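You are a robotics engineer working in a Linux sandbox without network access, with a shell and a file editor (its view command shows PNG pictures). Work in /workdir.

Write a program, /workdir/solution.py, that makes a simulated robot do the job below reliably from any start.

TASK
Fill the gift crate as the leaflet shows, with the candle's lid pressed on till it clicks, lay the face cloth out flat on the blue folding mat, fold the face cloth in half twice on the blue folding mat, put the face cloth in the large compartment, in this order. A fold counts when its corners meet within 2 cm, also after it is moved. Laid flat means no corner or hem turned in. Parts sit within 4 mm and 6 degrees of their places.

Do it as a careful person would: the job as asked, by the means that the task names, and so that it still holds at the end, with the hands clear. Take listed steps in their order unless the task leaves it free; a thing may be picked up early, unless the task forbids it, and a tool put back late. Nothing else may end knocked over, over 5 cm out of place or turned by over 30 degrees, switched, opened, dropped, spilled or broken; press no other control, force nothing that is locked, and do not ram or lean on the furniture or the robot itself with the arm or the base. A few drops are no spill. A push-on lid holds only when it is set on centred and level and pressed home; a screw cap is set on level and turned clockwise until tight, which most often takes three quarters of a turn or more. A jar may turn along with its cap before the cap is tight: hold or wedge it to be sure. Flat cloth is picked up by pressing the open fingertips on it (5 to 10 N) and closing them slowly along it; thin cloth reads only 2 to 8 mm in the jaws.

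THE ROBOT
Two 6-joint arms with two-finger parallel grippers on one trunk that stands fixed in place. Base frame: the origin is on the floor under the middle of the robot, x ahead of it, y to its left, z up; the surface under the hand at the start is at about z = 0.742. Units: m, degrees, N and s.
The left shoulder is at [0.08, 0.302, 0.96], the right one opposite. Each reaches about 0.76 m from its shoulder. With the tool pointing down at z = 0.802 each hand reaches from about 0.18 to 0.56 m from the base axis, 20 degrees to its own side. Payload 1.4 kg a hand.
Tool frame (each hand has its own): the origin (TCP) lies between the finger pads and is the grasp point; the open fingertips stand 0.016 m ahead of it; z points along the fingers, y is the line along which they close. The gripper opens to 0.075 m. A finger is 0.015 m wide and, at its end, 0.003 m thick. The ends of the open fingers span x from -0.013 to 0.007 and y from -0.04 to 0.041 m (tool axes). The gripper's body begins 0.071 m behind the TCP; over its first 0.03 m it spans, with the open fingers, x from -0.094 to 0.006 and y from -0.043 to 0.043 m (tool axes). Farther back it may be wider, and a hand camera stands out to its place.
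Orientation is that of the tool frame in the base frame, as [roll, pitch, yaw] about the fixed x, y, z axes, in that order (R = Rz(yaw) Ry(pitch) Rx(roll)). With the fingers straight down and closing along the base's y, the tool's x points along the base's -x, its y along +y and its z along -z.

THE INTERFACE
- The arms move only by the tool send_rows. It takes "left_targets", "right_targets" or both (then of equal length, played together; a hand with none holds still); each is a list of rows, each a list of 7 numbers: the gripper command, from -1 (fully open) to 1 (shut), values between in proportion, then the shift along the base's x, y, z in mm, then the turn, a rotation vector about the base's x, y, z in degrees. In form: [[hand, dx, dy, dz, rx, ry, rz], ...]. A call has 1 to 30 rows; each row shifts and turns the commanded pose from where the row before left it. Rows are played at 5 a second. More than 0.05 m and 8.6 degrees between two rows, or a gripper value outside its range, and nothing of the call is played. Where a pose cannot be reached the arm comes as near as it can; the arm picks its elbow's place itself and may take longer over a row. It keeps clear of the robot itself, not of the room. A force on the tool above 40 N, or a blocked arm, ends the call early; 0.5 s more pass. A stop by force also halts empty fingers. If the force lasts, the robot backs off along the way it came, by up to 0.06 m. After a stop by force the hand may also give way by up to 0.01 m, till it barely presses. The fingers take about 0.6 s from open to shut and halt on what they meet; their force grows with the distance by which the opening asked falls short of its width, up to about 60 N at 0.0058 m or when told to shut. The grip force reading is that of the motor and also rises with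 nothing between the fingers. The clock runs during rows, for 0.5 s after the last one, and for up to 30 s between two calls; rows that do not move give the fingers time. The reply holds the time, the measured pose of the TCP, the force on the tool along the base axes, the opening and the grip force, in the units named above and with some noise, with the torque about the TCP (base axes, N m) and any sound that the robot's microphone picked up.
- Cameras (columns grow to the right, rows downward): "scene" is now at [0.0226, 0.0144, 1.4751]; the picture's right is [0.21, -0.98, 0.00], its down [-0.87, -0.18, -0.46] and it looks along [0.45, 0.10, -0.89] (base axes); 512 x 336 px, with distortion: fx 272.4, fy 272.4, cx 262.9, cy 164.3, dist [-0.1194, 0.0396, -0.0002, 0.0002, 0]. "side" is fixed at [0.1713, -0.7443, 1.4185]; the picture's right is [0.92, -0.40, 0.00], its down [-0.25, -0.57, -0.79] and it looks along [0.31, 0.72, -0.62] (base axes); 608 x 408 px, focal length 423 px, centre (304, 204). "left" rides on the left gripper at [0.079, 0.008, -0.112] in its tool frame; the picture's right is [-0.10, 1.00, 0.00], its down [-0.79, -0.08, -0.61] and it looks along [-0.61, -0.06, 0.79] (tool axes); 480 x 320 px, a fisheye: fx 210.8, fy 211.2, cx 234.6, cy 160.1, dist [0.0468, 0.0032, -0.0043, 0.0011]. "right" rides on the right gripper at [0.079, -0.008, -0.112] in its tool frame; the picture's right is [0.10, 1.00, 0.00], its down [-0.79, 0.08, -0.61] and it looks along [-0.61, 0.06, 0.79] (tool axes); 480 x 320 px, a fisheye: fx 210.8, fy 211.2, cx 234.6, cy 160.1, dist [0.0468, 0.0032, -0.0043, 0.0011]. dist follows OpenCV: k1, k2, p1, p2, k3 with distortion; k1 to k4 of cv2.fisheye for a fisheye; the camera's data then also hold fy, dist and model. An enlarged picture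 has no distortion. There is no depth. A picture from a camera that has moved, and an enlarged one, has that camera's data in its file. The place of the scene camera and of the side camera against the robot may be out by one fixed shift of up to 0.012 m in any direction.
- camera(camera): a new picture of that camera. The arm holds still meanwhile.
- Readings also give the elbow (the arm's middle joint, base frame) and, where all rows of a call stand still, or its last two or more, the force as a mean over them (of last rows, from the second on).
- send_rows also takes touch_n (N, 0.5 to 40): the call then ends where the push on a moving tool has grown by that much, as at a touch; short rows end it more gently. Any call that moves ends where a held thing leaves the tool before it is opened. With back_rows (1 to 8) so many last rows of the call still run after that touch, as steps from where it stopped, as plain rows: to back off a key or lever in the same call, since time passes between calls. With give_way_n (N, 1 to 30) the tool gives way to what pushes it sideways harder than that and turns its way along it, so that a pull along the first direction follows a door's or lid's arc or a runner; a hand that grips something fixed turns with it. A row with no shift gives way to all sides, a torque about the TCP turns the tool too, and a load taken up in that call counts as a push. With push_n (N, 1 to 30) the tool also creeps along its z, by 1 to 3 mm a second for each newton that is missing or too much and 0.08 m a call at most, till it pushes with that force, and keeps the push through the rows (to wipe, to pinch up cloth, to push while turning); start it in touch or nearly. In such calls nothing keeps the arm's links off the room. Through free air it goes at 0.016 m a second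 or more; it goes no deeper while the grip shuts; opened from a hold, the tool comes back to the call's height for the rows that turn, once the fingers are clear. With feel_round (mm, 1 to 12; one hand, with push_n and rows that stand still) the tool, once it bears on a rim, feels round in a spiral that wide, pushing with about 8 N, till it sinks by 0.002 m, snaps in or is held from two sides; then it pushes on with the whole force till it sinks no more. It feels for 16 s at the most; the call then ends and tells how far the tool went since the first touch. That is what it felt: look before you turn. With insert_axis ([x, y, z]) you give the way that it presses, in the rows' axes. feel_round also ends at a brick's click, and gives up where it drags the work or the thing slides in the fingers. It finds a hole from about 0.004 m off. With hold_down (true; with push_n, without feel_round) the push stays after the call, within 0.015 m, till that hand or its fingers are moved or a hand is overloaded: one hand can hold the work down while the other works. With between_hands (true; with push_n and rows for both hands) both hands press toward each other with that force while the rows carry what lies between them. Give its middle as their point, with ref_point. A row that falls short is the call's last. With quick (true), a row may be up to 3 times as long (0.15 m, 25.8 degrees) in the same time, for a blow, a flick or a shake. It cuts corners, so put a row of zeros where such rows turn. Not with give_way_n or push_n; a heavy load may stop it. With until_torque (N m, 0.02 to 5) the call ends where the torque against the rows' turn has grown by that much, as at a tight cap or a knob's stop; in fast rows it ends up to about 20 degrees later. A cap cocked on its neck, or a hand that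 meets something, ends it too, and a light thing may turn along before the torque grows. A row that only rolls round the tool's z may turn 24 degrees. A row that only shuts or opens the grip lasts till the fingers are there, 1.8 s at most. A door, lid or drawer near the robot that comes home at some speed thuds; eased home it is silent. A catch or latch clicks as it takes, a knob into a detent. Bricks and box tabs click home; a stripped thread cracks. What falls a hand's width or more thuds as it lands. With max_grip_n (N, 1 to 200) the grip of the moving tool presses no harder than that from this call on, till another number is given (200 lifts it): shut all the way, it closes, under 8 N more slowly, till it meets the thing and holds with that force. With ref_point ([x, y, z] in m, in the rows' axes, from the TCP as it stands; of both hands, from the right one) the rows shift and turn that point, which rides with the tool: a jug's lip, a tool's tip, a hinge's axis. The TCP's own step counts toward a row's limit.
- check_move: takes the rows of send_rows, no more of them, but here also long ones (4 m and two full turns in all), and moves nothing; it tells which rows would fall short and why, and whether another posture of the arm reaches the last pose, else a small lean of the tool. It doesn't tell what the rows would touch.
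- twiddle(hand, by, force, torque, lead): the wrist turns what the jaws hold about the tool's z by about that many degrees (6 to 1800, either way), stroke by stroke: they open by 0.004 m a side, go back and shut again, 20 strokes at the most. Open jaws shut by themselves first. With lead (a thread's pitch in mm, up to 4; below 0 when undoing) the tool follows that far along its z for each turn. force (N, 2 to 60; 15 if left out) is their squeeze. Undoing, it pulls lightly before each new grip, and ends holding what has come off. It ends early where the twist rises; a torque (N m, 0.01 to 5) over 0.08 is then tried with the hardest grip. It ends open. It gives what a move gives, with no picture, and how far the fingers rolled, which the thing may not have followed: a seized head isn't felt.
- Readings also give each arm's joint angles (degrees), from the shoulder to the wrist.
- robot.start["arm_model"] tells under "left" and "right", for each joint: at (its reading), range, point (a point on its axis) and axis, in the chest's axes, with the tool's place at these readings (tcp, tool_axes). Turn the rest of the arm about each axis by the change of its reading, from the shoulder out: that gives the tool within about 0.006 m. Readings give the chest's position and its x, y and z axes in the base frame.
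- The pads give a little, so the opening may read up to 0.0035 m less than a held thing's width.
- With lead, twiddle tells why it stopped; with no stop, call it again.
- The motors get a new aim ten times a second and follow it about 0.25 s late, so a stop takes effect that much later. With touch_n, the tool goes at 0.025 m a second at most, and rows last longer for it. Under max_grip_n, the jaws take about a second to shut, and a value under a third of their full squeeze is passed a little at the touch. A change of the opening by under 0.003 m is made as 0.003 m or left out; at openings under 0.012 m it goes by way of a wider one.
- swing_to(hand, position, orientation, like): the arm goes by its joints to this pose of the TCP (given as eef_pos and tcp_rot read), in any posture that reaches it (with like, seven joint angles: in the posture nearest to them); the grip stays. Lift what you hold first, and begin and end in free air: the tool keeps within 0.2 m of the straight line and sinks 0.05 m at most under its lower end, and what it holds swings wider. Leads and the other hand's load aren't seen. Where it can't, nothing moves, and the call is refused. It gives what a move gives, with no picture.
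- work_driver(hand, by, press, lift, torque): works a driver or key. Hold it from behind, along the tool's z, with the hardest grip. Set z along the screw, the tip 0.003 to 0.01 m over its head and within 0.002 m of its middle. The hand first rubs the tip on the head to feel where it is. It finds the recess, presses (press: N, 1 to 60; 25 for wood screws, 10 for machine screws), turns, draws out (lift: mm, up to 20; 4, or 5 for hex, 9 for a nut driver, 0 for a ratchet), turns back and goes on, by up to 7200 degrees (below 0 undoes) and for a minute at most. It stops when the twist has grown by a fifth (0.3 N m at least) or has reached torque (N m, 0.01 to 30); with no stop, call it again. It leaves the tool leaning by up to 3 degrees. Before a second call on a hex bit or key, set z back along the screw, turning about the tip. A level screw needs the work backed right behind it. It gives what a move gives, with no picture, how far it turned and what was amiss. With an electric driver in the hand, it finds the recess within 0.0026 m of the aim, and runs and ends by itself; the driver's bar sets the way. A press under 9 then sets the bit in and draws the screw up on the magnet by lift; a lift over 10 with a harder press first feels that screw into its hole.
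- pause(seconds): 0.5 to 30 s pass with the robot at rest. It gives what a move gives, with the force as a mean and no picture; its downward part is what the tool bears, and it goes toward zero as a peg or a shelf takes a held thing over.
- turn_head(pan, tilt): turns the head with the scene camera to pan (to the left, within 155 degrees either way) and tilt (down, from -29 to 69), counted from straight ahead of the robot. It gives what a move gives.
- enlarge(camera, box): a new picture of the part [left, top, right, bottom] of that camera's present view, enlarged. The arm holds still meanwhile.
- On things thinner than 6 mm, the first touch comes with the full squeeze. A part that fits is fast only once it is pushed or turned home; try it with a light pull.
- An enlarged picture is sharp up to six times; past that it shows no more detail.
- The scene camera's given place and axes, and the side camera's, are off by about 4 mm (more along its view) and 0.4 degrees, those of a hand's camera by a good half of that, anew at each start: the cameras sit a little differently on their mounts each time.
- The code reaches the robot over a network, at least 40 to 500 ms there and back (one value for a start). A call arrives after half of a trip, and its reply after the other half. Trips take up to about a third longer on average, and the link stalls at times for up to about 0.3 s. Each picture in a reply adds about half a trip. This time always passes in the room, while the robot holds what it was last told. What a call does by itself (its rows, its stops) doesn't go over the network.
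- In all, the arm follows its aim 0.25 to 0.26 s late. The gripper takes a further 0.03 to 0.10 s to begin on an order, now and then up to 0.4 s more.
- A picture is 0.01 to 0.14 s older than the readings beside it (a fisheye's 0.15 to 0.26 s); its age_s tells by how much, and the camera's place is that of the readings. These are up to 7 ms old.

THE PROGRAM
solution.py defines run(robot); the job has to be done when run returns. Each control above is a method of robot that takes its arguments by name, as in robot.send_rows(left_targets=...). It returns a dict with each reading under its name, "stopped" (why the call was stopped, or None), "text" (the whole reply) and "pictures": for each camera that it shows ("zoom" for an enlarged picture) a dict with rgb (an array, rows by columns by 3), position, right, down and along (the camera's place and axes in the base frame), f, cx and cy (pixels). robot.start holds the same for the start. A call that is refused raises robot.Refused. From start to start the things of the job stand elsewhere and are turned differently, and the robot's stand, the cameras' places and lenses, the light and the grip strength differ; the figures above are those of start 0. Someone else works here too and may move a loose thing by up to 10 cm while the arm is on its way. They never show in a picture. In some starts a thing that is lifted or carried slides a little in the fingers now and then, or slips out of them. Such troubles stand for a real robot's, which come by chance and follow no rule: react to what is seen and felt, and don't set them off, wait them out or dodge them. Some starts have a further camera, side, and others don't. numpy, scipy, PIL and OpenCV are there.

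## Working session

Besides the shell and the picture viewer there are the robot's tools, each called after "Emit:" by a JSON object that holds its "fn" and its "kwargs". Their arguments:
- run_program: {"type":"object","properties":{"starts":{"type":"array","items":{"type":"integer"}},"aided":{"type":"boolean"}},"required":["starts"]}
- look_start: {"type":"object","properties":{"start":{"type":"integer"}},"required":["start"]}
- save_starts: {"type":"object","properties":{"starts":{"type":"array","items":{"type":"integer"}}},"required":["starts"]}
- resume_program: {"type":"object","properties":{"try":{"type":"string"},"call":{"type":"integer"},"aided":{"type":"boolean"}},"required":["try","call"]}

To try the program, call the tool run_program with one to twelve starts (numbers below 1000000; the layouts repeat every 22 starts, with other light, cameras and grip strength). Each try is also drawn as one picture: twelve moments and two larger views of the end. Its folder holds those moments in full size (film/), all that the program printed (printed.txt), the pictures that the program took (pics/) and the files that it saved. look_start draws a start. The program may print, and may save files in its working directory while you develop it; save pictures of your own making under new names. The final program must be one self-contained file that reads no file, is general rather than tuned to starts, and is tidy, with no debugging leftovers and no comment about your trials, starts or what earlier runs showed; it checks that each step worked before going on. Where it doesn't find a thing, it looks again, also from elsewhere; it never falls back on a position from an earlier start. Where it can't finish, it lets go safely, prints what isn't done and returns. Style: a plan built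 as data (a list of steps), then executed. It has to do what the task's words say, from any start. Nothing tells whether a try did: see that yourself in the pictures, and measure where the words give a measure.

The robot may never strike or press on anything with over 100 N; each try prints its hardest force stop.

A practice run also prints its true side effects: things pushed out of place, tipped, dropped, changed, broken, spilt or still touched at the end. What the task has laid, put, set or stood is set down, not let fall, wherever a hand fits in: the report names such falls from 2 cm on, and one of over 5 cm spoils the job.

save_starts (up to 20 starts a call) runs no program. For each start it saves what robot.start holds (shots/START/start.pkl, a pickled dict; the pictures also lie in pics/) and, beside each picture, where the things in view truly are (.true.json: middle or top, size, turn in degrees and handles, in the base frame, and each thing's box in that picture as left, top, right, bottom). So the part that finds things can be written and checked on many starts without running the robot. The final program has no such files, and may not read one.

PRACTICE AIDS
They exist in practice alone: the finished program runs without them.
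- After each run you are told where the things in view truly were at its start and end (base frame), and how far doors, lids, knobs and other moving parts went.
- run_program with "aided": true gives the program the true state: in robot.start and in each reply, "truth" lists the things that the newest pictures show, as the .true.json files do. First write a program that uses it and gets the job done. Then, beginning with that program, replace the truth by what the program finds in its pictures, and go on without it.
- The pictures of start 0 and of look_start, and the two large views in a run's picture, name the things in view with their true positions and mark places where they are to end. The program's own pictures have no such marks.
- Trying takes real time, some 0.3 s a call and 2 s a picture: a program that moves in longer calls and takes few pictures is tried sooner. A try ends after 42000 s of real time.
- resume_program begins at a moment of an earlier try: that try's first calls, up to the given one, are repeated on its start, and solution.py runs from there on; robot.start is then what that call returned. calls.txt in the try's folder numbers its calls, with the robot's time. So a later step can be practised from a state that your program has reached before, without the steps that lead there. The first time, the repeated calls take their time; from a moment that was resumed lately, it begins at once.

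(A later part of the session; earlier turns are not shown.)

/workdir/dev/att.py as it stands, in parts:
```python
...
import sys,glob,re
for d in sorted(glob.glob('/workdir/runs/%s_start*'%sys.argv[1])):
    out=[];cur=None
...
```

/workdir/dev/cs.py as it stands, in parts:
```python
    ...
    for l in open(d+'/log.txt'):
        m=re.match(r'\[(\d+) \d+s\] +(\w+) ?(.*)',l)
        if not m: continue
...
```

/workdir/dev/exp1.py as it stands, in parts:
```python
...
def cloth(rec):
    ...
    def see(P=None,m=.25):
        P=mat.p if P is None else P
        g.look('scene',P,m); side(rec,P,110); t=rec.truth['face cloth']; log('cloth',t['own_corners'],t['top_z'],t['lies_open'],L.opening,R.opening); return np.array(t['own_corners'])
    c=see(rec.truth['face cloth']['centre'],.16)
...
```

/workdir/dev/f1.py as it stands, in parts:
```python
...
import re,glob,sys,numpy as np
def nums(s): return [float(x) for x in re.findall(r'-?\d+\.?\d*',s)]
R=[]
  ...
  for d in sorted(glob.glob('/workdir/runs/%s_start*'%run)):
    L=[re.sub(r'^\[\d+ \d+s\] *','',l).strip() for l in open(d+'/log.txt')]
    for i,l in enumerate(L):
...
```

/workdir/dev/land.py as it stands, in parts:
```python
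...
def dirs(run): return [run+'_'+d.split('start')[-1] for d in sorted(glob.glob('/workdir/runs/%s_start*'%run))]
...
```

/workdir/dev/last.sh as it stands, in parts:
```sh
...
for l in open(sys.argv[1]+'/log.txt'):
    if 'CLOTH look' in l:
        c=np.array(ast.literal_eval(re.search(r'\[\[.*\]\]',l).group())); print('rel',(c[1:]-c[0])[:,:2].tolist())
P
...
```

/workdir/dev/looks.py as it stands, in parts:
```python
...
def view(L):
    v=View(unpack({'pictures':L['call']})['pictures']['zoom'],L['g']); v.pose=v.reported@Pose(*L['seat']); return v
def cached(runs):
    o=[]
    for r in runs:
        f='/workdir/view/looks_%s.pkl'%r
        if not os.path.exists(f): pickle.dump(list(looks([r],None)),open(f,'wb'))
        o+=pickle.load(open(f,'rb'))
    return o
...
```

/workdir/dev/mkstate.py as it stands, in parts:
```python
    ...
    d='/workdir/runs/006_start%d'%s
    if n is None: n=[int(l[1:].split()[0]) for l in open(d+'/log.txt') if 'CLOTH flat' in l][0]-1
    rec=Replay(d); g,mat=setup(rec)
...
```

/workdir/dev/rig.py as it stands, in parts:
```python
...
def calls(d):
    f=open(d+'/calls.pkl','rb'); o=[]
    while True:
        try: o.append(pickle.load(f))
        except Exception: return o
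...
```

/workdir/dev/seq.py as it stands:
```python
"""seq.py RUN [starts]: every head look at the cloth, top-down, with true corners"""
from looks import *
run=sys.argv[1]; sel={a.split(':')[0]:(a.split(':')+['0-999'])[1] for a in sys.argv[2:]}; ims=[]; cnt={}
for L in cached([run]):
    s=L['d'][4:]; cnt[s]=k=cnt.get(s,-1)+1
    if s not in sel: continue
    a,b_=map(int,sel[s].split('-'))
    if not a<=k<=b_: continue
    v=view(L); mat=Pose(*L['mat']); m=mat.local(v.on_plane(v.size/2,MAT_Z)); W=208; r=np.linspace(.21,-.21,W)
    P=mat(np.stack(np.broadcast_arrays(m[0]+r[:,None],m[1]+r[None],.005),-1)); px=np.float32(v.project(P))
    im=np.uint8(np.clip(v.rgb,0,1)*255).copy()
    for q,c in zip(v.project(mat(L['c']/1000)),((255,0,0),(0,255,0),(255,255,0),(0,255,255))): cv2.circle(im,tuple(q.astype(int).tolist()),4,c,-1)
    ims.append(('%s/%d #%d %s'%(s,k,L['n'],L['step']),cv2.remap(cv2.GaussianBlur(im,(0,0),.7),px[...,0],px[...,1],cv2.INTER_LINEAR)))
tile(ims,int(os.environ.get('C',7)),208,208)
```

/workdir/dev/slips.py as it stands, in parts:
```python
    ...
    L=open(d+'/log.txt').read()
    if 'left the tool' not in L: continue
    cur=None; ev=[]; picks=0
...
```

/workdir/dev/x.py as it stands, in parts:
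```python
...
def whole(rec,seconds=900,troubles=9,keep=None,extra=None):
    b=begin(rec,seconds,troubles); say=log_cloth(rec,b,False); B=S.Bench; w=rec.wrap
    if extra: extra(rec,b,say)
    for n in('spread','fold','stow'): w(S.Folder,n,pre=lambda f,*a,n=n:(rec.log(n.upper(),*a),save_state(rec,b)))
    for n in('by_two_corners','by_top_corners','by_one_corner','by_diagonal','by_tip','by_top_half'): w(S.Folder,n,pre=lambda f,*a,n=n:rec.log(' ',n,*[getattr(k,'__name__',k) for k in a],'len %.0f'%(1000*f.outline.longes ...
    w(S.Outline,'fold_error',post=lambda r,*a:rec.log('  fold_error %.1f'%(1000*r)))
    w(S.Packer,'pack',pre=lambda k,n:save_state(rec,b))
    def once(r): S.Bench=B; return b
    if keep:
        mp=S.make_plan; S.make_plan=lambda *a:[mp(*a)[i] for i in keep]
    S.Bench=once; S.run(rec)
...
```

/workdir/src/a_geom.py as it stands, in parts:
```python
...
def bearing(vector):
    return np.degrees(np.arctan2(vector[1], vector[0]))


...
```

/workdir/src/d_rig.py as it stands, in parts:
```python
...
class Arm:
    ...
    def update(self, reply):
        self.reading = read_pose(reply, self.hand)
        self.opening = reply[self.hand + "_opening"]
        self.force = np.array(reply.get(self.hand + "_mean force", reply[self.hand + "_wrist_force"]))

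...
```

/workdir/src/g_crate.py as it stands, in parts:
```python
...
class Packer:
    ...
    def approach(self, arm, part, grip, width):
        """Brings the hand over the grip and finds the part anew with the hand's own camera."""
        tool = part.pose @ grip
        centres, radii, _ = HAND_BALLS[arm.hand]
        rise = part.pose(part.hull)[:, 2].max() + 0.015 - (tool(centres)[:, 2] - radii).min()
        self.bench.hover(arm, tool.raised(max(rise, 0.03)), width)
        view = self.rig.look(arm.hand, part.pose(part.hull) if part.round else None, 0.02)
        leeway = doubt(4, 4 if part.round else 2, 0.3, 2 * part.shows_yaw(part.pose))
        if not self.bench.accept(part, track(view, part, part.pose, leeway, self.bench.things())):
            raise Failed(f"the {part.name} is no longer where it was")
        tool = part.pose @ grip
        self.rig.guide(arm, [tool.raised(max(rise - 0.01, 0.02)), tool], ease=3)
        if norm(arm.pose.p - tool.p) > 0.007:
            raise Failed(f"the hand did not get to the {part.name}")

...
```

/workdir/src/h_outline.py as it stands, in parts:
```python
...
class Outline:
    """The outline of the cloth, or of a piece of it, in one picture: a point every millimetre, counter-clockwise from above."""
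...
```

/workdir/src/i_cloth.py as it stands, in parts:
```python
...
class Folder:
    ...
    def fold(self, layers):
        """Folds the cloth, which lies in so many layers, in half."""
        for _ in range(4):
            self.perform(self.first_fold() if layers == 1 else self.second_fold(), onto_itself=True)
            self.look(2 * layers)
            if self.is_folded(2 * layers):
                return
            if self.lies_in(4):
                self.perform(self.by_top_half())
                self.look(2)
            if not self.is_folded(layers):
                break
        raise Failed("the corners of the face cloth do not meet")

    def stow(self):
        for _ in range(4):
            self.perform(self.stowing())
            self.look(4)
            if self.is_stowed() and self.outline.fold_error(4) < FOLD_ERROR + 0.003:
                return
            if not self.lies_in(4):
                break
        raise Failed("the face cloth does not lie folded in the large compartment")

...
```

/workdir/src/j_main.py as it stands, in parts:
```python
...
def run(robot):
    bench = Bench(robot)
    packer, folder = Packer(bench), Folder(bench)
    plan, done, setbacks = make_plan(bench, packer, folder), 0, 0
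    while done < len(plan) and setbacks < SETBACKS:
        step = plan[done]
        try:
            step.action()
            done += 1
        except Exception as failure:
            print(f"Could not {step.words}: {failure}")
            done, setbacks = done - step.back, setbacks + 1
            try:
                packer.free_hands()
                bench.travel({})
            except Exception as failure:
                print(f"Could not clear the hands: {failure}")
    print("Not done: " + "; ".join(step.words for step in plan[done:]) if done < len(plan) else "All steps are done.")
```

```bash
cd /workdir && cat > dev/story.py <<'E'
"""story.py RUN: each performed stroke and what came of it"""
import re,glob,sys,numpy as np
def nums(s): return [float(x) for x in re.findall(r'-?\d+\.?\d*',s)]
for d in sorted(glob.glob('/workdir/runs/%s_start*'%sys.argv[1])):
    if sys.argv[2:] and d.split('start')[1] not in sys.argv[2:]: continue
    out=[];last='';step='';order=None;k=-1;did=False
    for l in open(d+'/log.txt'):
        l=re.sub(r'^\[\d+ \d+s\] *','',l).strip()
        if l.startswith(('FOLD','STOW','SPREAD')): step=last={'FO':'F'+l[-1],'ST':'ST','SP':''}[l[:2]]
        if l.startswith('by_'): last=l.split()[0][3:].replace('_corners','').replace('_corner','').replace('top_','')+('R' if 'Ridge' in l else '')
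        if l.startswith('PERFORM'): did=last+('1' if last=='two' and '|' not in l else '')
        if l.startswith('PRINT'): t=l[6:]; out.append('!'+next((b for a,b in(('layers','jaws'),('no longer','moved'),('no way','noway'),('do not meet',''),('not lie folded',''),('All steps','DONE'),('left the','slip'),('flat','notflat')) if a in t),t[-30:]))
        if l.startswith('fold_error'): out.append('e%.0f'%nums(l)[0])
        if l.startswith('FORCED'): out.append('X')
        if l.startswith('CLOTH look'):
            k+=1; c=np.reshape(nums(l.split('top')[0]),(4,3)); op=nums(l)[-1]; f=lambda v:'(%d,%d)'%tuple(v[:2])
            if op>.85: order=[np.argmax(c[:,:2]@u) for u in((-1,1),(1,1),(1,-1),(-1,-1))]
            if did in('F1','F2','ST','half') and order:
                c=c[order]; out.append('%d%s'%(k,did)+(f(c[1]-c[0])+f(c[2]-c[3]) if op>.4 else ''.join(f(x-c[0]) for x in c[1:])))
            elif did: out.append('%d%s:%d'%(k,did,100*op))
            did=False; last=step
    print(d[-3:],' '.join(out).replace(' ! ',' ')); print()
E
python3 dev/story.py 034
```

```text
418 1two1:57 2two:100 3F1(7,4)(-6,11) e16 4F2(6,6)(7,16)(8,15) X e50 5half(48,-151)(38,-185)(39,-197) 7two:31 !jaws 8oneR:35 9one:57 10diagonal:39 11oneR:39 12one:44 13tip:77 14two:100 15F1(-5,0)(-4,9) e9 16F2(-5,0)(2,5)(2,-6) e13

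419 1two:100 2F1(-12,1)(-19,10) e19 3F2(-11,3)(-11,14)(-1,7) X e50 4half(-10,6)(-11,11) !slip 6two:31 !moved 7two:31 !moved 8two:31 !moved 9two:31 !moved 10two:31 !moved 11two:31 !jaws 12oneR:33 13one:43 14one:52 15diagonal:46 !jaws 16oneR:46 17diagonal:45 !jaws 18oneR:45 19diagonal:45 !jaws 20tip:45 !jaws 21tip:44 !jaws

423 1two:100 2F1(2,3)(-9,15) e17 !jaws 3F2(2,3)(-12,14) e16 4F2(5,2)(-4,14)(-7,1) e11 5ST(4,2)(-2,12)(-10,-5) X e50 !jaws 7oneR:28 !jaws 10oneR:28 !jaws 13oneR:28 !jaws 16oneR:28 !notflat !jaws 20oneR:28 !jaws 23oneR:28 !jaws 26oneR:28 !jaws 29oneR:28 !notflat !jaws

425 1two:99 2F1(1,2)(-7,8) e7 3F2(1,4)(-1,14)(0,7) X e50 4half(4,5)(5,27) 6two:44 7oneR:35 8one:54 9diagonal:38 !moved 10oneR:38 11diagonal:36 !jaws 12oneR:36 13diagonal:35 14two:96 15two:100 16F1(-4,0)(-4,7) e5 17F2(-4,0)(2,9)(3,-7) e14

426 1two:99 2F1(6,-1)(-6,7) e12 3F2(2,-2)(3,5)(6,-6) e10 4ST(6,4)(17,7)(10,-4) X e50 6oneR:53 7diagonal:46 !slip 8tip:38 !jaws 9oneR:38 10one:44 11one:40 12two:43 !jaws 13oneR:44 14one:45 15tip:80 16two:99 17F1(1,5)(-8,14) e11 18F2(2,5)(8,13)(16,7) e19 19ST(21,63)(23,66)(24,55) e37 !

428 1two:100 2F1(2,2)(-10,12) e16 3F2(3,5)(2,17)(3,12) X e50 4half(4,-123)(-5,-119)(-7,-131) !moved 6two:26 !moved 7two:26 !moved 8two:26 !moved 9two:26 !moved 10two:26 !moved 11two:26 !jaws 12oneR:27 13one:41 !jaws 14tip:42 15two:70 16two:100 17F1(-11,2)(-19,10) e20 !jaws 19top:51 22two:51 !jaws 23oneR:51 24one:37 25one:36 26diagonal:46 !jaws

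430 1two:99 2F1(-1,-3)(-5,7) e5 3F2(0,-2)(-4,4)(2,-8) X e50 4half(1,-2)(-4,18) 6two:40 !jaws 7oneR:41 8one:41 9one:49 10two:38 !jaws 11oneR:38 12one:44 13diagonal:43 14two:63 15two:100 16F1(-6,2)(-7,18) e13 17F2(-5,2)(-1,4)(9,-2) e17 18ST(2,8)(7,10)(12,-5) X e50 !jaws 20oneR:27

431 1two:100 2F1(3,4)(-10,15) e15 3F2(4,4)(-7,1)(6,-4) X e50 4half(4,4)(-2,27) 6two:40 !jaws 7oneR:41 8one:41 9one:42 10two:100 11two:100 !slip 12F1(142,-19)(275,17) 14two:100 15F1(6,4)(1,11) e12 16F2(7,4)(3,0)(1,-5) e8 17ST(5,10)(-3,4)(-14,1) X e50 !jaws 19oneR:26 !jaws 22oneR:26 !jaws 25oneR:26 !jaws 28oneR:26 !notflat

433 1two:100 2F1(2,0)(-10,9) e12 3F2(3,1)(9,6)(10,-5) X e50 4half(3,1)(97,-49)(12,-182) 6two:39 7oneR:38 8one:57 !jaws 9diagonal:57 10two:100 11F1(1,0)(-2,12) e10 12F2(1,0)(6,4)(10,-8) e13 13ST(7,7)(9,9)(6,-2) X e50 !jaws 15oneR:26 !jaws 18oneR:26 !jaws 21oneR:25 24oneR:47 25diagonal:36 !notflat !jaws 27oneR:36 28one:44 29diagonal:35

434 1two:99 2F1(4,5)(-7,11) e10 3F2(5,5)(3,4)(11,2) X e50 4half(5,7)(-6,-65)(26,-178) 6two:39 !moved 7oneR:39 8one:53 9tip:100 10F1(5,0)(1,11) e8 11F2(5,1)(7,2)(10,-4) e14 12ST(8,3)(12,4)(7,-1) X e50 !jaws 14oneR:27 17oneR:35 18one:51 19diagonal:57 20tip:91 21two:100 22two:100 23F1(-12,-2)(-7,9) e7

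435 1two1:55 2two:100 3F1(-2,-1)(-4,9) e7 4F2(-2,0)(8,6)(7,-9) e15 5ST(-6,8)(3,13)(-10,3) X e50 !jaws 7oneR:26 !jaws 10oneR:25 !jaws 13oneR:25 !jaws 16oneR:25 !notflat !jaws 20oneR:24 !jaws 23oneR:24 !jaws 26oneR:23 !jaws 29oneR:23 !notflat !jaws 33oneR:23 !moved

439 1two:100 2F1(-4,3)(-9,12) e12 3F2(-5,3)(-4,9)(0,-2) X e50 4half(-4,3)(-4,9) 6two:41 7oneR:43 8diagonal:47 !slip 9tip:45 !jaws 10oneR:45 11diagonal:53 12tip:100 13F1(-9,-2)(-5,9) e5 !jaws 14F2(-9,-2)(-7,8) e6 15F2(-9,-2)(-4,5)(-1,-10) e15 16ST(-8,9)(-4,13)(-11,-3) X e50 18oneR:47 19one:50 20tip:94
```

```bash
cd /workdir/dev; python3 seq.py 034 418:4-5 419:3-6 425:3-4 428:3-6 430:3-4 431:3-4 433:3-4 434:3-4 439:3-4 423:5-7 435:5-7
```

```text
(no output)
```

View /workdir/view/a.png

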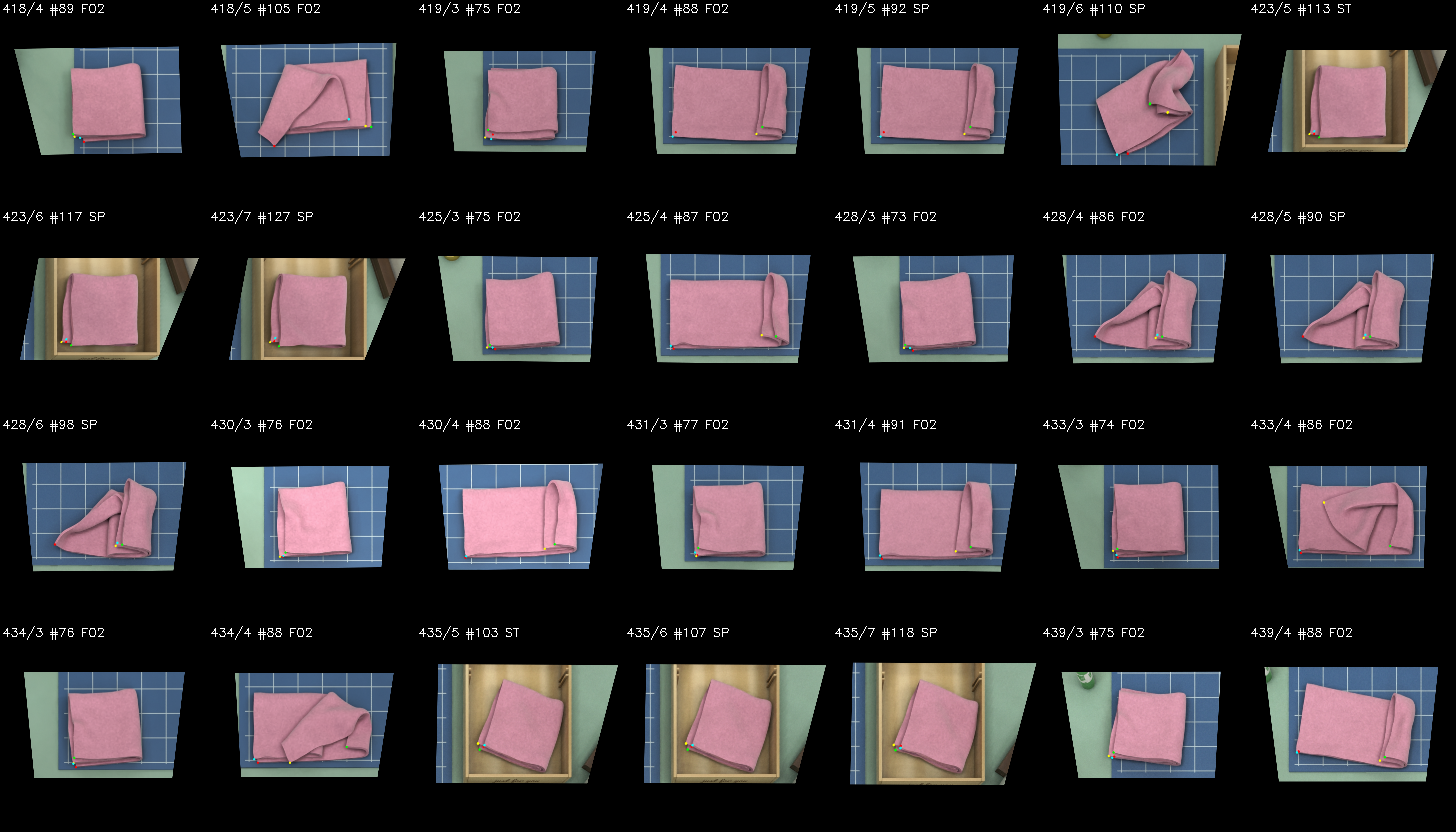

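```bash
cd /workdir/dev && cat > stw.py <<'E'
"""stw.py RUNS: stow strokes, their attitudes, and the shear that they left"""
from looks import *
for run in sys.argv[1:]:
  LK={(L['d'],L['n']):L for L in cached([run])}
  for d in dirs(run):
    step='';order=None;prev=None;perf=None
    for l in open('/workdir/runs/'+d.replace('_','_start')+'/log.txt'):
        m=re.match(r'\[(\d+) \d+s\] +(\w+) ?(.*)',l)
        if not m: continue
        n,tag,rest=m.groups(); n=int(n)
        if tag in('SPREAD','FOLD','STOW'): step=tag
        if tag=='VARIANT': break
        if tag=='PERFORM': perf=rest
        if tag=='pinched': pin=rest
        if tag=='CLOTH' and rest.startswith('look'):
            c=np.array(ast.literal_eval(re.search(r'\[\[.*\]\]',rest).group()))
            if float(rest.split()[-1])>.9: order=[np.argmax(c[:,:2]@u) for u in((-1,1),(1,1),(1,-1),(-1,-1))]
            if order is None or (d,n) not in LK: continue
            L=LK[d,n]; o=Outline(view(L),MAT_Z+.008); a=np.radians(bearing(o.normals.T)*4); yaw=np.degrees(np.angle(np.exp(1j*a).sum()))/4
            c=c[order]; r=(c[1:]-c[0])[:,:2]
            if step=='STOW' and perf and c[0,1]<-150:
                att=re.findall(r'-?\d+/-?\d+/-?\d+',perf); print(d,'mat %.2f %.2f'%tuple(L['mat'][0][:2]),perf[0],att[0].ljust(11),att[1].ljust(9),'o',pin.split()[2],'yaw %3.0f >%3.0f'%(prev[1],yaw),'was',*['%3d,%3d'%tuple(x) for x in prev[0]],' shift',*['%3d,%3d'%tuple(x) for x in r-prev[0]],'z',c[:,2])
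            prev=r,yaw; perf=None
E
python3 stw.py 030 031 034
```

```text
030_352 mat 0.38 0.06 r 143/-13/32  139/0/10  o 7.7 yaw  -1 > -3 was  -4,  0   2,  3   4,-11  shift  21, 44  15, 42  10, 41 z [ 7  7 13 22]
030_355 mat 0.43 0.11 r 148/-13/32  134/0/25  o 7.6 yaw   2 >-21 was   5,  0  10,  6   9, -6  shift   5,  9   6,  7  -3,  8 z [10 16 20 29]
030_356 mat 0.43 0.11 r 154/-13/32  134/0/25  o 7.8 yaw  10 >-15 was   2,  0   6,  4   8, -7  shift   3, 12   0, 11  -9,  9 z [ 7 11 20 28]
030_357 mat 0.37 -0.09 r 145/-13/10  132/0/10  o 8.7 yaw   4 > -1 was   6,  2   2,  6  10, -3  shift   6,  7  12,  4   1,  1 z [ 7 13 19 28]
030_361 mat 0.48 0.01 r 140/-13/25  133/0/17  o 9.0 yaw   2 >-14 was  -4,  1   0,  5   2,  1  shift   7,  8   8,  2   6,  3 z [ 7  9 17 31]
030_363 mat 0.38 0.11 r 141/-13/40  139/0/17  o 7.2 yaw  -4 >-26 was   1, -1   7,  2   2, -8  shift   6,  7   3,  9  -7, 14 z [ 7 16 21 25]
030_366 mat 0.43 -0.03 r 141/-13/17  132/0/17  o 8.7 yaw  -0 > -1 was  -1,  0   0,  7   4, -8  shift   5,  3   8, -2   3, -2 z [ 7 12 18 28]
030_371 mat 0.48 -0.03 r 140/-13/25  131/-8/17 o 8.5 yaw   5 >-10 was   4,  7  -3,  1  -3, -2  shift   0,  6  -4,  3  -4,  3 z [ 7  9 19 29]
030_372 mat 0.43 0.12 r 149/-13/32  134/0/25  o 9.0 yaw   4 >-19 was   3,  1   5,  3   6, -6  shift   7,  4   6,  3  -2,  2 z [ 7 10 17 28]
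031_374 mat 0.37 0.06 r 142/-14/32  136/0/10  o 9.4 yaw  -1 >-18 was  -4, -3  -3,  0   2, -7  shift   6, 16   8,  8   0,  7 z [ 7 13 18 27]
031_375 mat 0.48 -0.07 r 138/-14/25  132/-8/17 o 8.4 yaw   3 > -8 was   0,  1   0, -1   1, -8  shift  -4,  7  -5,  6 -13,  6 z [ 7  9 16 25]
031_381 mat 0.47 -0.03 r 137/-14/25  132/-8/17 o 8.8 yaw   1 > -9 was  -6, -1  -7,  3  -5,-10  shift  11,  9  10,  6   3,  6 z [ 7 10 16 28]
031_382 mat 0.42 0.08 r 151/-14/17  134/0/17  o 9.1 yaw   7 > -8 was  -1,  0   1,  1   2,-11  shift   8,  3  18,  1   4,  0 z [ 7 11 19 27]
031_384 mat 0.48 -0.03 r 135/-14/25  132/-8/17 o 9.4 yaw   0 >-12 was   3,  2   1,  6  -4, -9  shift   3,  4   2,  6  -6, 10 z [ 7  7 15 29]
031_386 mat 0.42 -0.04 r 152/-14/9   132/0/17  o 8.7 yaw  12 >  3 was   7,  3  -2, 20  -9, 10  shift  -4,  3   3, -5   1, -8 z [ 7 13 16 20]
031_387 mat 0.53 -0.09 r 135/-14/25  130/-8/17 o 9.0 yaw   2 > -7 was   6,  8   5,  9  -1,  0  shift   3,  4   5,  4   0,  3 z [ 7  7 13 22]
031_389 mat 0.43 0.07 r 142/-14/32  134/0/17  o 9.1 yaw  -1 >-19 was   0,  0   0,  1  -1, -8  shift   6,  4   6,  0  -1,  2 z [ 7 11 18 28]
031_390 mat 0.47 -0.09 r 137/-14/25  132/-8/17 o 10.8 yaw   3 > -7 was  -2,  1  -6,  1   2, -9  shift   7,  2   6,  2  -2, -1 z [ 7 10 15 28]
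031_391 mat 0.42 0.12 r 145/-14/39  134/0/25  o 9.2 yaw   2 >-20 was  -2,  0  -1,  0   2, -9  shift   6,  6   8,  5   2,  3 z [ 9 11 19 29]
031_392 mat 0.44 0.05 r 146/-14/25  134/0/17  o 8.1 yaw   1 >-16 was -10,  0  -5,  3   5, -8  shift  12,  9   7,  6  -4,  4 z [ 7 10 16 28]
031_395 mat 0.48 -0.03 r 143/-14/25  132/0/17  o 8.0 yaw   5 >-14 was -13, -1 -13,  1  -2, -7  shift   1,  9   7,  6  -4,  5 z [ 7  7 15 26]
034_423 mat 0.39 -0.09 r 144/-14/9   134/0/17  o 9.6 yaw   3 > -2 was   5,  2  -4, 14  -7,  1  shift  -1,  0   2, -2  -3, -6 z [ 7 12 13 18]
034_426 mat 0.43 0.07 r 149/-14/17  134/0/17  o 9.7 yaw   8 > -6 was   2, -2   3,  5   6, -6  shift   4,  6  14,  2   4,  2 z [ 7 11 18 27]
034_426 mat 0.43 0.07 r 144/-14/32  134/0/17  o 8.7 yaw   2 >  3 was   2,  5   8, 13  16,  7  shift  19, 58  15, 53   8, 48 z [11  7 12 22]
034_430 mat 0.42 -0.04 r 142/-14/17  131/0/17  o 8.4 yaw  -3 >-12 was  -5,  2  -1,  4   9, -2  shift   7,  6   8,  6   3, -3 z [ 7 10 17 27]
034_431 mat 0.52 -0.08 r 136/-14/25  132/-8/25 o 8.4 yaw   2 >-11 was   7,  4   3,  0   1, -5  shift  -2,  6  -6,  4 -15,  6 z [ 7 11 22 29]
034_433 mat 0.43 0.07 r 145/-14/32  134/0/17  o 9.4 yaw   0 >-18 was   1,  0   6,  4  10, -8  shift   6,  7   3,  5  -4,  6 z [ 7  9 15 28]
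034_434 mat 0.47 -0.09 r 136/-14/25  132/-8/17 o 8.4 yaw  -2 >-18 was   5,  1   7,  2  10, -4  shift   3,  2   5,  2  -3,  3 z [ 7 17 23 27]
034_435 mat 0.43 0.11 r 148/-14/32  134/0/25  o 8.0 yaw   4 >-20 was  -2,  0   8,  6   7, -9  shift  -4,  8  -5,  7 -17, 12 z [ 7  7 14 35]
034_439 mat 0.47 -0.03 r 134/-14/25  132/0/17  o 10.1 yaw  -2 > -9 was  -9, -2  -4,  5  -1,-10  shift   1, 11   0,  8 -10,  7 z [ 7  7 14 24]
```

```bash
cd /workdir/dev && python3 stw.py 029 030 031 034 > /tmp/stw.txt; cat > t3.py <<'E'
import re,numpy as np
X=[];Y=[]
for l in open('/tmp/stw.txt'):
    a=re.findall(r'(-?\d+)/(-?\d+)/(-?\d+)',l); n=lambda s:[float(x) for x in re.findall(r'-?\d+\.?\d*',s)]
    was=n(l.split('was')[1].split('shift')[0]); sh=n(l.split('shift')[1].split('z')[0]); yaw=n(l.split('yaw')[1].split('was')[0])
    if max(map(abs,sh))>30 or not 125<int(a[0][0])<160 or l.split()[4]!='r': print('skip',l[:150]); continue
    X.append([int(a[0][2])-25,int(a[1][1])/-8,*was]); Y.append([*np.add(was,sh),yaw[1]])
X=np.array(X);Y=np.array(Y); print(len(X)); np.set_printoptions(precision=2,suppress=True,linewidth=150)
names='Dx Dy Cx Cy Bx By yaw'.split()
for j in range(7):
    A=np.c_[np.ones(len(X)),X[:,:2]] if j==6 else np.c_[np.ones(len(X)),X[:,:2],X[:,2+j],X[:,2+(j^1)]]
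    c=np.linalg.lstsq(A,Y[:,j],rcond=None)[0]; print(names[j],'mean %.1f sd %.1f'%(Y[:,j].mean(),Y[:,j].std()),'coef 1,tilt,lean,same,other',c,'res %.1f'%(Y[:,j]-A@c).std(ddof=len(c)))
for nm,i,j in(('C-B',2,4),('D-B',0,4),('C-D',2,0)): d=Y[:,i:i+2]-Y[:,j:j+2]; w=X[:,2+i:4+i]-X[:,2+j:4+j]; print(nm,d.mean(0),d.std(0),'pre',w.mean(0),w.std(0),'shift sd',(d-w).std(0))
E
python3 t3.py; sed -n '/^class Station/,$p' ../src/e_plan.py; grep -n "^TIP" ../src/*.py
```

```text
skip 029_330 mat 0.37 0.06 l 93/-16/-12  85/-16/9  o 10.1 yaw   6 > 37 was   3,  7   8, 15  11, 15  shift -18, 13 -27,  2 -34,  0 z [ 7  7 12 20]

skip 029_335 mat 0.38 -0.09 r 101/-14/-5  112/0/2   o 11.0 yaw  -1 > 16 was   3,  3   2,  4   8, -3  shift  -2,  3  -6, -6 -13,-10 z [ 7 11 18 26]

skip 029_346 mat 0.49 -0.08 r 95/-16/25   90/0/25   o 9.7 yaw   0 > -0 was   1,  3  -2, -4   7, -9  shift  -2,  4  -2, -7  -8,-10 z [ 7 10 22 27]

skip 029_351 mat 0.49 -0.03 r 118/-14/25  110/0/25  o 8.0 yaw  -4 > -2 was  -1,  0   5,  6   0, -7  shift  19, 36   9, 30   6, 29 z [ 7  7 12 20]

skip 030_352 mat 0.38 0.06 r 143/-13/32  139/0/10  o 7.7 yaw  -1 > -3 was  -4,  0   2,  3   4,-11  shift  21, 44  15, 42  10, 41 z [ 7  7 13 22]

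skip 034_426 mat 0.43 0.07 r 144/-14/32  134/0/17  o 8.7 yaw   2 >  3 was   2,  5   8, 13  16,  7  shift  19, 58  15, 53   8, 48 z [11  7 12 22]

34
Dx mean 4.0 sd 5.1 coef 1,tilt,lean,same,other [ 3.93  0.12  0.27  0.78 -0.22] res 4.0
Dy mean 7.0 sd 3.0 coef 1,tilt,lean,same,other [ 6.42  0.14  0.19  0.65 -0.2 ] res 2.7
Cx mean 5.2 sd 6.8 coef 1,tilt,lean,same,other [ 6.69 -0.08 -3.52  0.86 -0.25] res 5.6
Cy mean 8.7 sd 4.2 coef 1,tilt,lean,same,other [4.76 0.19 0.35 0.75 0.03] res 2.9
Bx mean -0.5 sd 7.1 coef 1,tilt,lean,same,other [-1.61 -0.05 -2.61  0.74 -0.02] res 6.2
By mean -1.2 sd 4.8 coef 1,tilt,lean,same,other [2.19 0.37 1.5  0.84 0.09] res 3.1
yaw mean -10.8 sd 8.0 coef 1,tilt,lean,same,other [-12.04  -0.87   2.37] res 3.7
C-B [5.71 9.88] [4.72 3.86] pre [-1.44  9.71] [4.82 3.2 ] shift sd [3.17 2.68]
D-B [4.44 8.21] [6.42 4.71] pre [-1.91  5.53] [6.88 4.72] shift sd [4.43 3.7 ]
C-D [1.26 1.68] [5.11 4.5 ] pre [0.47 4.18] [4.37 4.87] shift sd [3.59 2.37]
class Station:
    """A point of a stroke with cloth.

    It gives the place of the fingertips (the lower one's height), the bearing from the inner to the outer finger,
    how far the tips lean that way, by how many degrees these two may give, the width of the jaws,
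    and the hand's best tilt about the line between the fingers, with its leeway.
    """
    point: np.ndarray
    facing: float
    lean: float = 0.0
    give: tuple = (30, 30)
    width: float = 0.004
    tilt: tuple = (20, 35)


def plan_stroke(arm, stations, things):
    """The cost and the tool's poses of the way that keeps closest to the stations; the cost is infinite if there is none."""
    def turns(axis, angles):
        return np.array([about(axis, angle) for angle in angles])

    def clear(a, b):
        centres, radii, _ = HAND_BALLS[arm.hand]
        body, way = centres[:, 2] < -0.07, stack([a.toward(b, share) for share in np.linspace(0, 1, 9)])
        return gaps_to(things, way(centres[body]), radii[body]).min() > 0.007

    def follow(heading):
        total, poses, before = 0.0, [], None
        for station in stations:
            spans = [np.linspace(-give, give, 7 if give else 1) for give in station.give] + [np.arange(-20, 60, 7.5)]
            axes = (turns(UP, station.facing + spans[0])[:, None, None] @ turns(-EY, station.lean + spans[1])[:, None]
                    @ np.array([attitude(heading, tilt) for tilt in spans[2]])).reshape(-1, 3, 3)
            choices = np.stack(np.meshgrid(*spans, indexing="ij"), -1).reshape(-1, 3)
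            tools = Pose(station.point - axes @ TIP + np.abs(axes[:, 2, 1:2]) * station.width / 2 * UP, axes)
            costs = awkwardness(arm, tools, station.width, things, -0.006)
            costs += norm((choices - (0, 0, station.tilt[0])) / (25, 25, station.tilt[1])) ** 2
            costs += 0 if before is None else norm((choices - before) / 25) ** 2
            best = next((i for i in np.argsort(costs)[:40] if clear(poses[-1] if poses else tools[i].raised(0.07), tools[i])), None)
            if best is None or costs[best] == np.inf:
                return np.inf, poses
            total, before = total + costs[best], choices[best]
            poses.append(tools[best])
        return total / len(stations), poses

    return min(map(follow, (-90, 90)), key=lambda way: way[0])


def plan_way(arm, target, things):
    """Tool poses, a row apart, of the lowest way to the target that keeps the hand and its load clear."""
    def between(a, b, stride):
        q_a, q_b = arm.joints_for(a)[0], arm.joints_for(b)[0]
        middle = arm.pose_at((q_a + q_b) / 2)
        length = max(max(norm(end.p - middle.p), end.angle_to(middle) / 175) for end in (a, b))
        return [arm.pose_at(q) for q in np.linspace(q_a, q_b, int(2 * length / stride + 1.95))]

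    start, width = arm.aim, max(arm.opening, 0.06 * (arm.load is None))
    for lift in np.arange(0, 0.2, 0.015):
        a, b = (end.at_height(max(end.p[2], min(start.p[2], target.p[2]) + lift)) for end in (start, target))
        poses = stack(between(a, b, 0.015))
        gap = np.min(hand_clearance(arm, poses, width, things))
        if arm.load:
            points = poses(arm.held(arm.load.hull))
            gap = min(gap, gaps_to(things, points, 0.004).min(), points[..., 2].min() - MAT_Z)
        if gap > 0.014 and poses.p[:, 2].min() > MAT_Z + 0.025:
            break
    return [pose for ends in ((start, a), (a, b), (b, target)) for pose in between(*ends, 0.04)[1:]]
../src/e_plan.py:5:TIP = np.array([0.003, 0.0, 0.0145])
```

```bash
cd /workdir/dev && python3 seq.py 034 418:7-14 425:6-14 426:6-16 430:8-14 433:24-29 439:6-12
```

```text
(no output)
```

View /workdir/view/a.png

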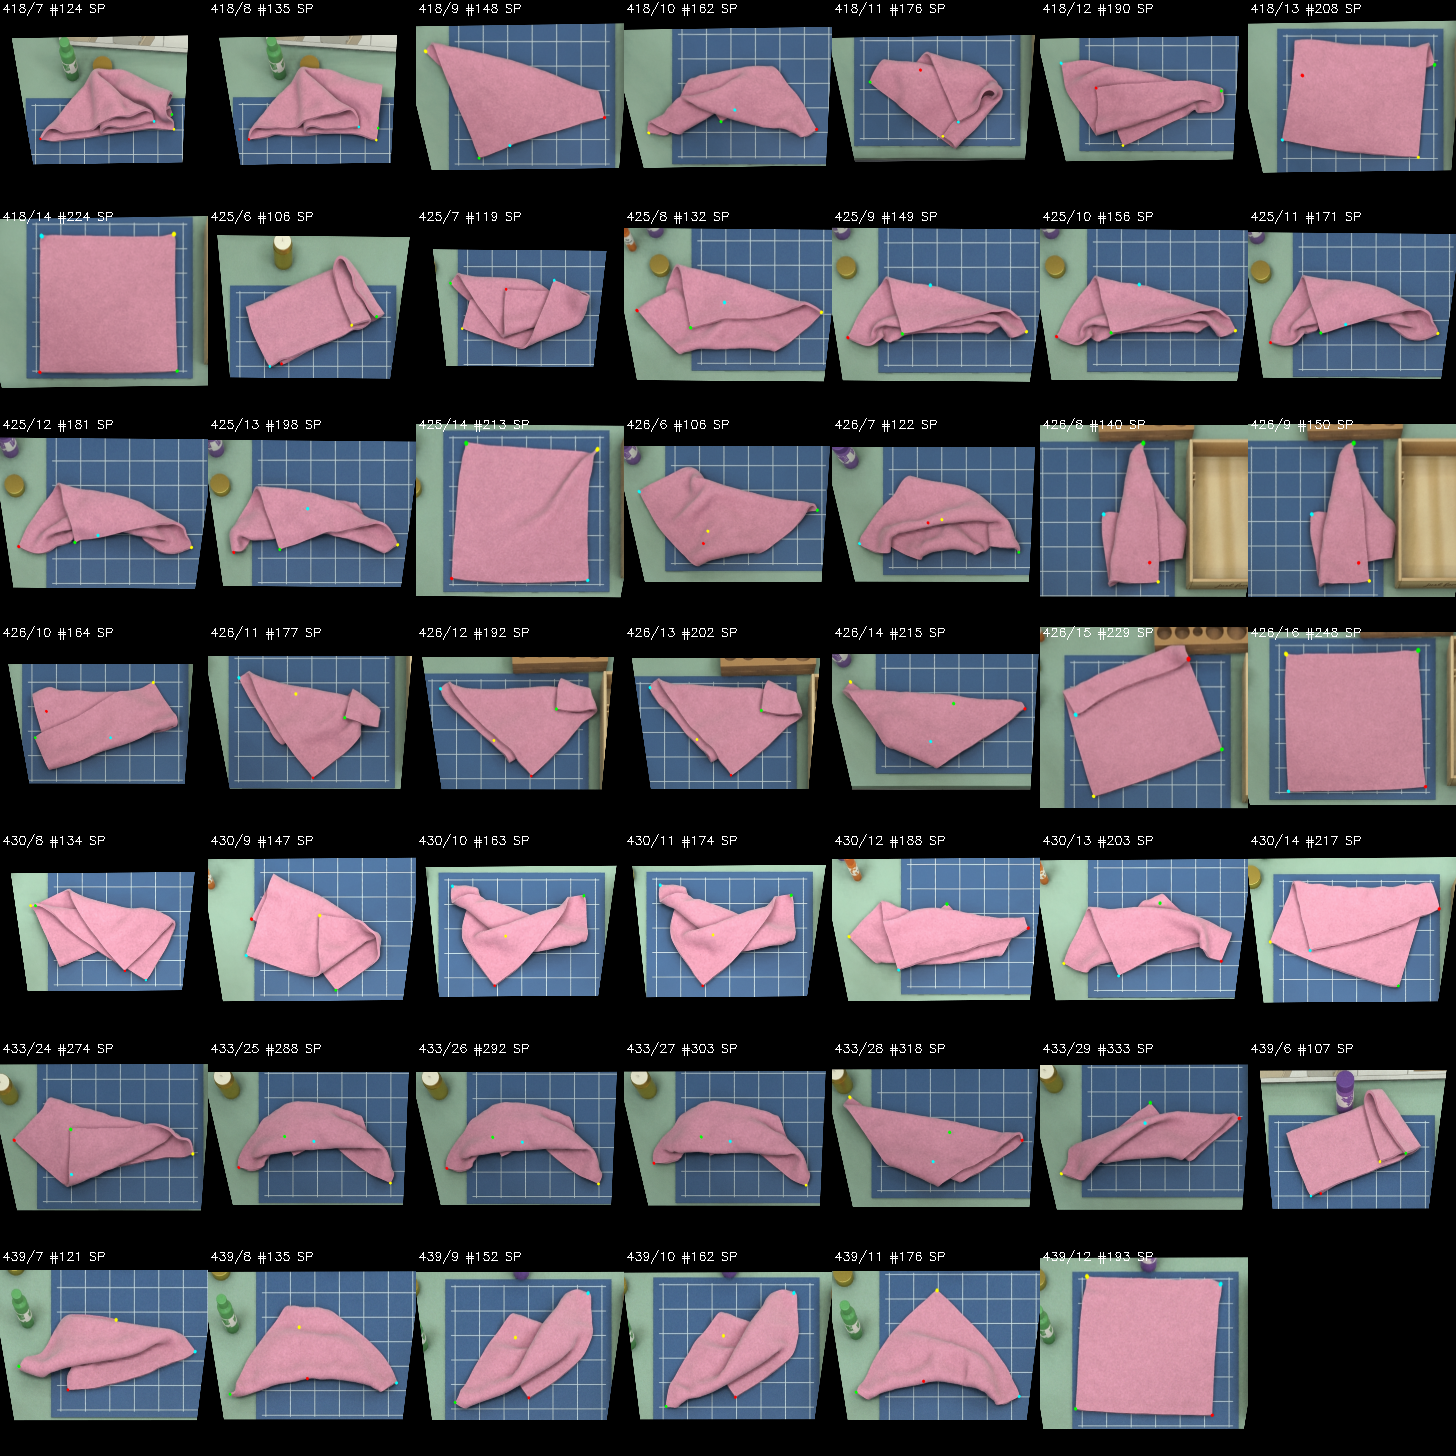

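```bash
cd /workdir/dev && cat > t3.py <<'E'
from looks import *
for d in dirs('034'):
    D='/workdir/runs/'+d.replace('_','_start'); C=calls(D); out=[]; last=''; op=0
    for l in open(D+'/log.txt'):
        m=re.match(r'\[(\d+) \d+s\] +(\w+) ?(.*)',l)
        if not m: continue
        n,tag,rest=m.groups(); n=int(n)
        if tag.startswith('by_'): last=tag[3:]+rest[:1]
        if tag in('FOLD','STOW'): last=tag+rest
        if tag=='CLOTH': op=rest.split()[-1]
        if tag=='PERFORM': n0=n; att=re.findall(r'-?\d+/-?\d+/-?\d+',rest)[::2]; hands=[x.strip()[0] for x in rest.split('|')]
        bad=tag=='PRINT' and 'layers' in rest
        if bad or tag=='pinched' and last in('one_cornerR','top_halfl','tipl'):
            o=[min(C[k][2].get({'l':'left','r':'right'}[h]+'_opening',1) for k in range(n0+1,n+1))*1000 for h in hands]
            out.append('%s%s@%s %s t%s'%('!'*bad,last[:-1].replace('one_corner','one'),op,'/'.join('%.1f'%x for x in o),'/'.join(a.split('/')[2] for a in att)))
    print(d[4:],' | '.join(out))
E
python3 t3.py
```

```text
418 top_half@0.27 9.4 t17 | !one@0.31 8.2 t25 | one@0.39 2.7 t17 | tip@0.44 5.1/2.7 t10/2
419 top_half@0.26 8.6 t25 | !one@0.31 7.9 t32 | !one@0.46 7.9 t2 | !one@0.45 7.9 t2 | !tip@0.45 7.6/9.0 t32/17 | !tip@0.45 8.6/7.6 t40/17 | !tip@0.44 2.5/8.3 t25/25
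423 !FOLD@0.53 3.1 t25 | !one@0.27 8.1 t10 | !one@0.28 8.6 t10 | !one@0.28 8.3 t10 | !one@0.28 7.3 t10 | !one@0.28 8.1 t10 | !one@0.28 6.5 t10 | !one@0.28 7.8 t10 | !one@0.28 8.6 t10 | !one@0.28 8.1 t10
425 top_half@0.27 8.1 t25 | one@0.44 3.3 t32 | !one@0.36 8.1 t17
426 one@0.27 3.9 t32 | tip@0.46 4.3/5.7 t10/10 | !one@0.38 7.6 t2 | !one@0.43 8.0 t25 | tip@0.45 5.5/4.2 t17/17
428 top_half@0.26 8.3 t25 | !one@0.26 5.9 t10 | !tip@0.41 7.6/6.3 t10/-5 | !top_corners@0.52 8.6/7.7 t17/10 | !one@0.51 5.8 t2 | !tip@0.46 7.2/3.4 t32/17
430 top_half@0.27 8.6 t17 | !one@0.4 7.9 t32 | !one@0.38 0.0 t17 | !one@0.27 6.8 t17
431 top_half@0.26 6.7 t25 | !one@0.4 5.9 t47 | !one@0.26 5.9 t17 | !one@0.26 5.9 t17 | !one@0.26 6.7 t25 | !one@0.26 6.4 t25
433 top_half@0.27 3.9 t32 | one@0.39 3.0 t25 | !diagonal@0.58 0.0/3.9 t10/10 | !one@0.26 6.4 t32 | !one@0.26 7.4 t40 | !one@0.26 8.0 t40 | one@0.25 3.7 t47 | !one@0.36 0.0 t10
434 top_half@0.26 7.1 t25 | tip@0.53 1.5/2.7 t10/-5 | !one@0.27 7.1 t17 | one@0.27 2.9 t17 | tip@0.58 2.5/3.8 t40/17
435 !one@0.26 8.8 t32 | !one@0.26 8.4 t32 | !one@0.25 7.7 t32 | !one@0.25 8.0 t40 | !one@0.25 8.4 t40 | !one@0.24 6.6 t40 | !one@0.24 6.6 t40 | !one@0.23 8.0 t32 | !one@0.23 8.8 t32
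439 top_half@0.26 6.9 t25 | one@0.41 4.6 t17 | tip@0.47 2.5/3.4 t17/17 | !one@0.45 8.4 t2 | tip@0.53 3.2/6.1 t47/17 | !FOLD@0.5 2.7 t40 | one@0.26 5.7 t17 | tip@0.5 5.9/3.2 t25/25
```

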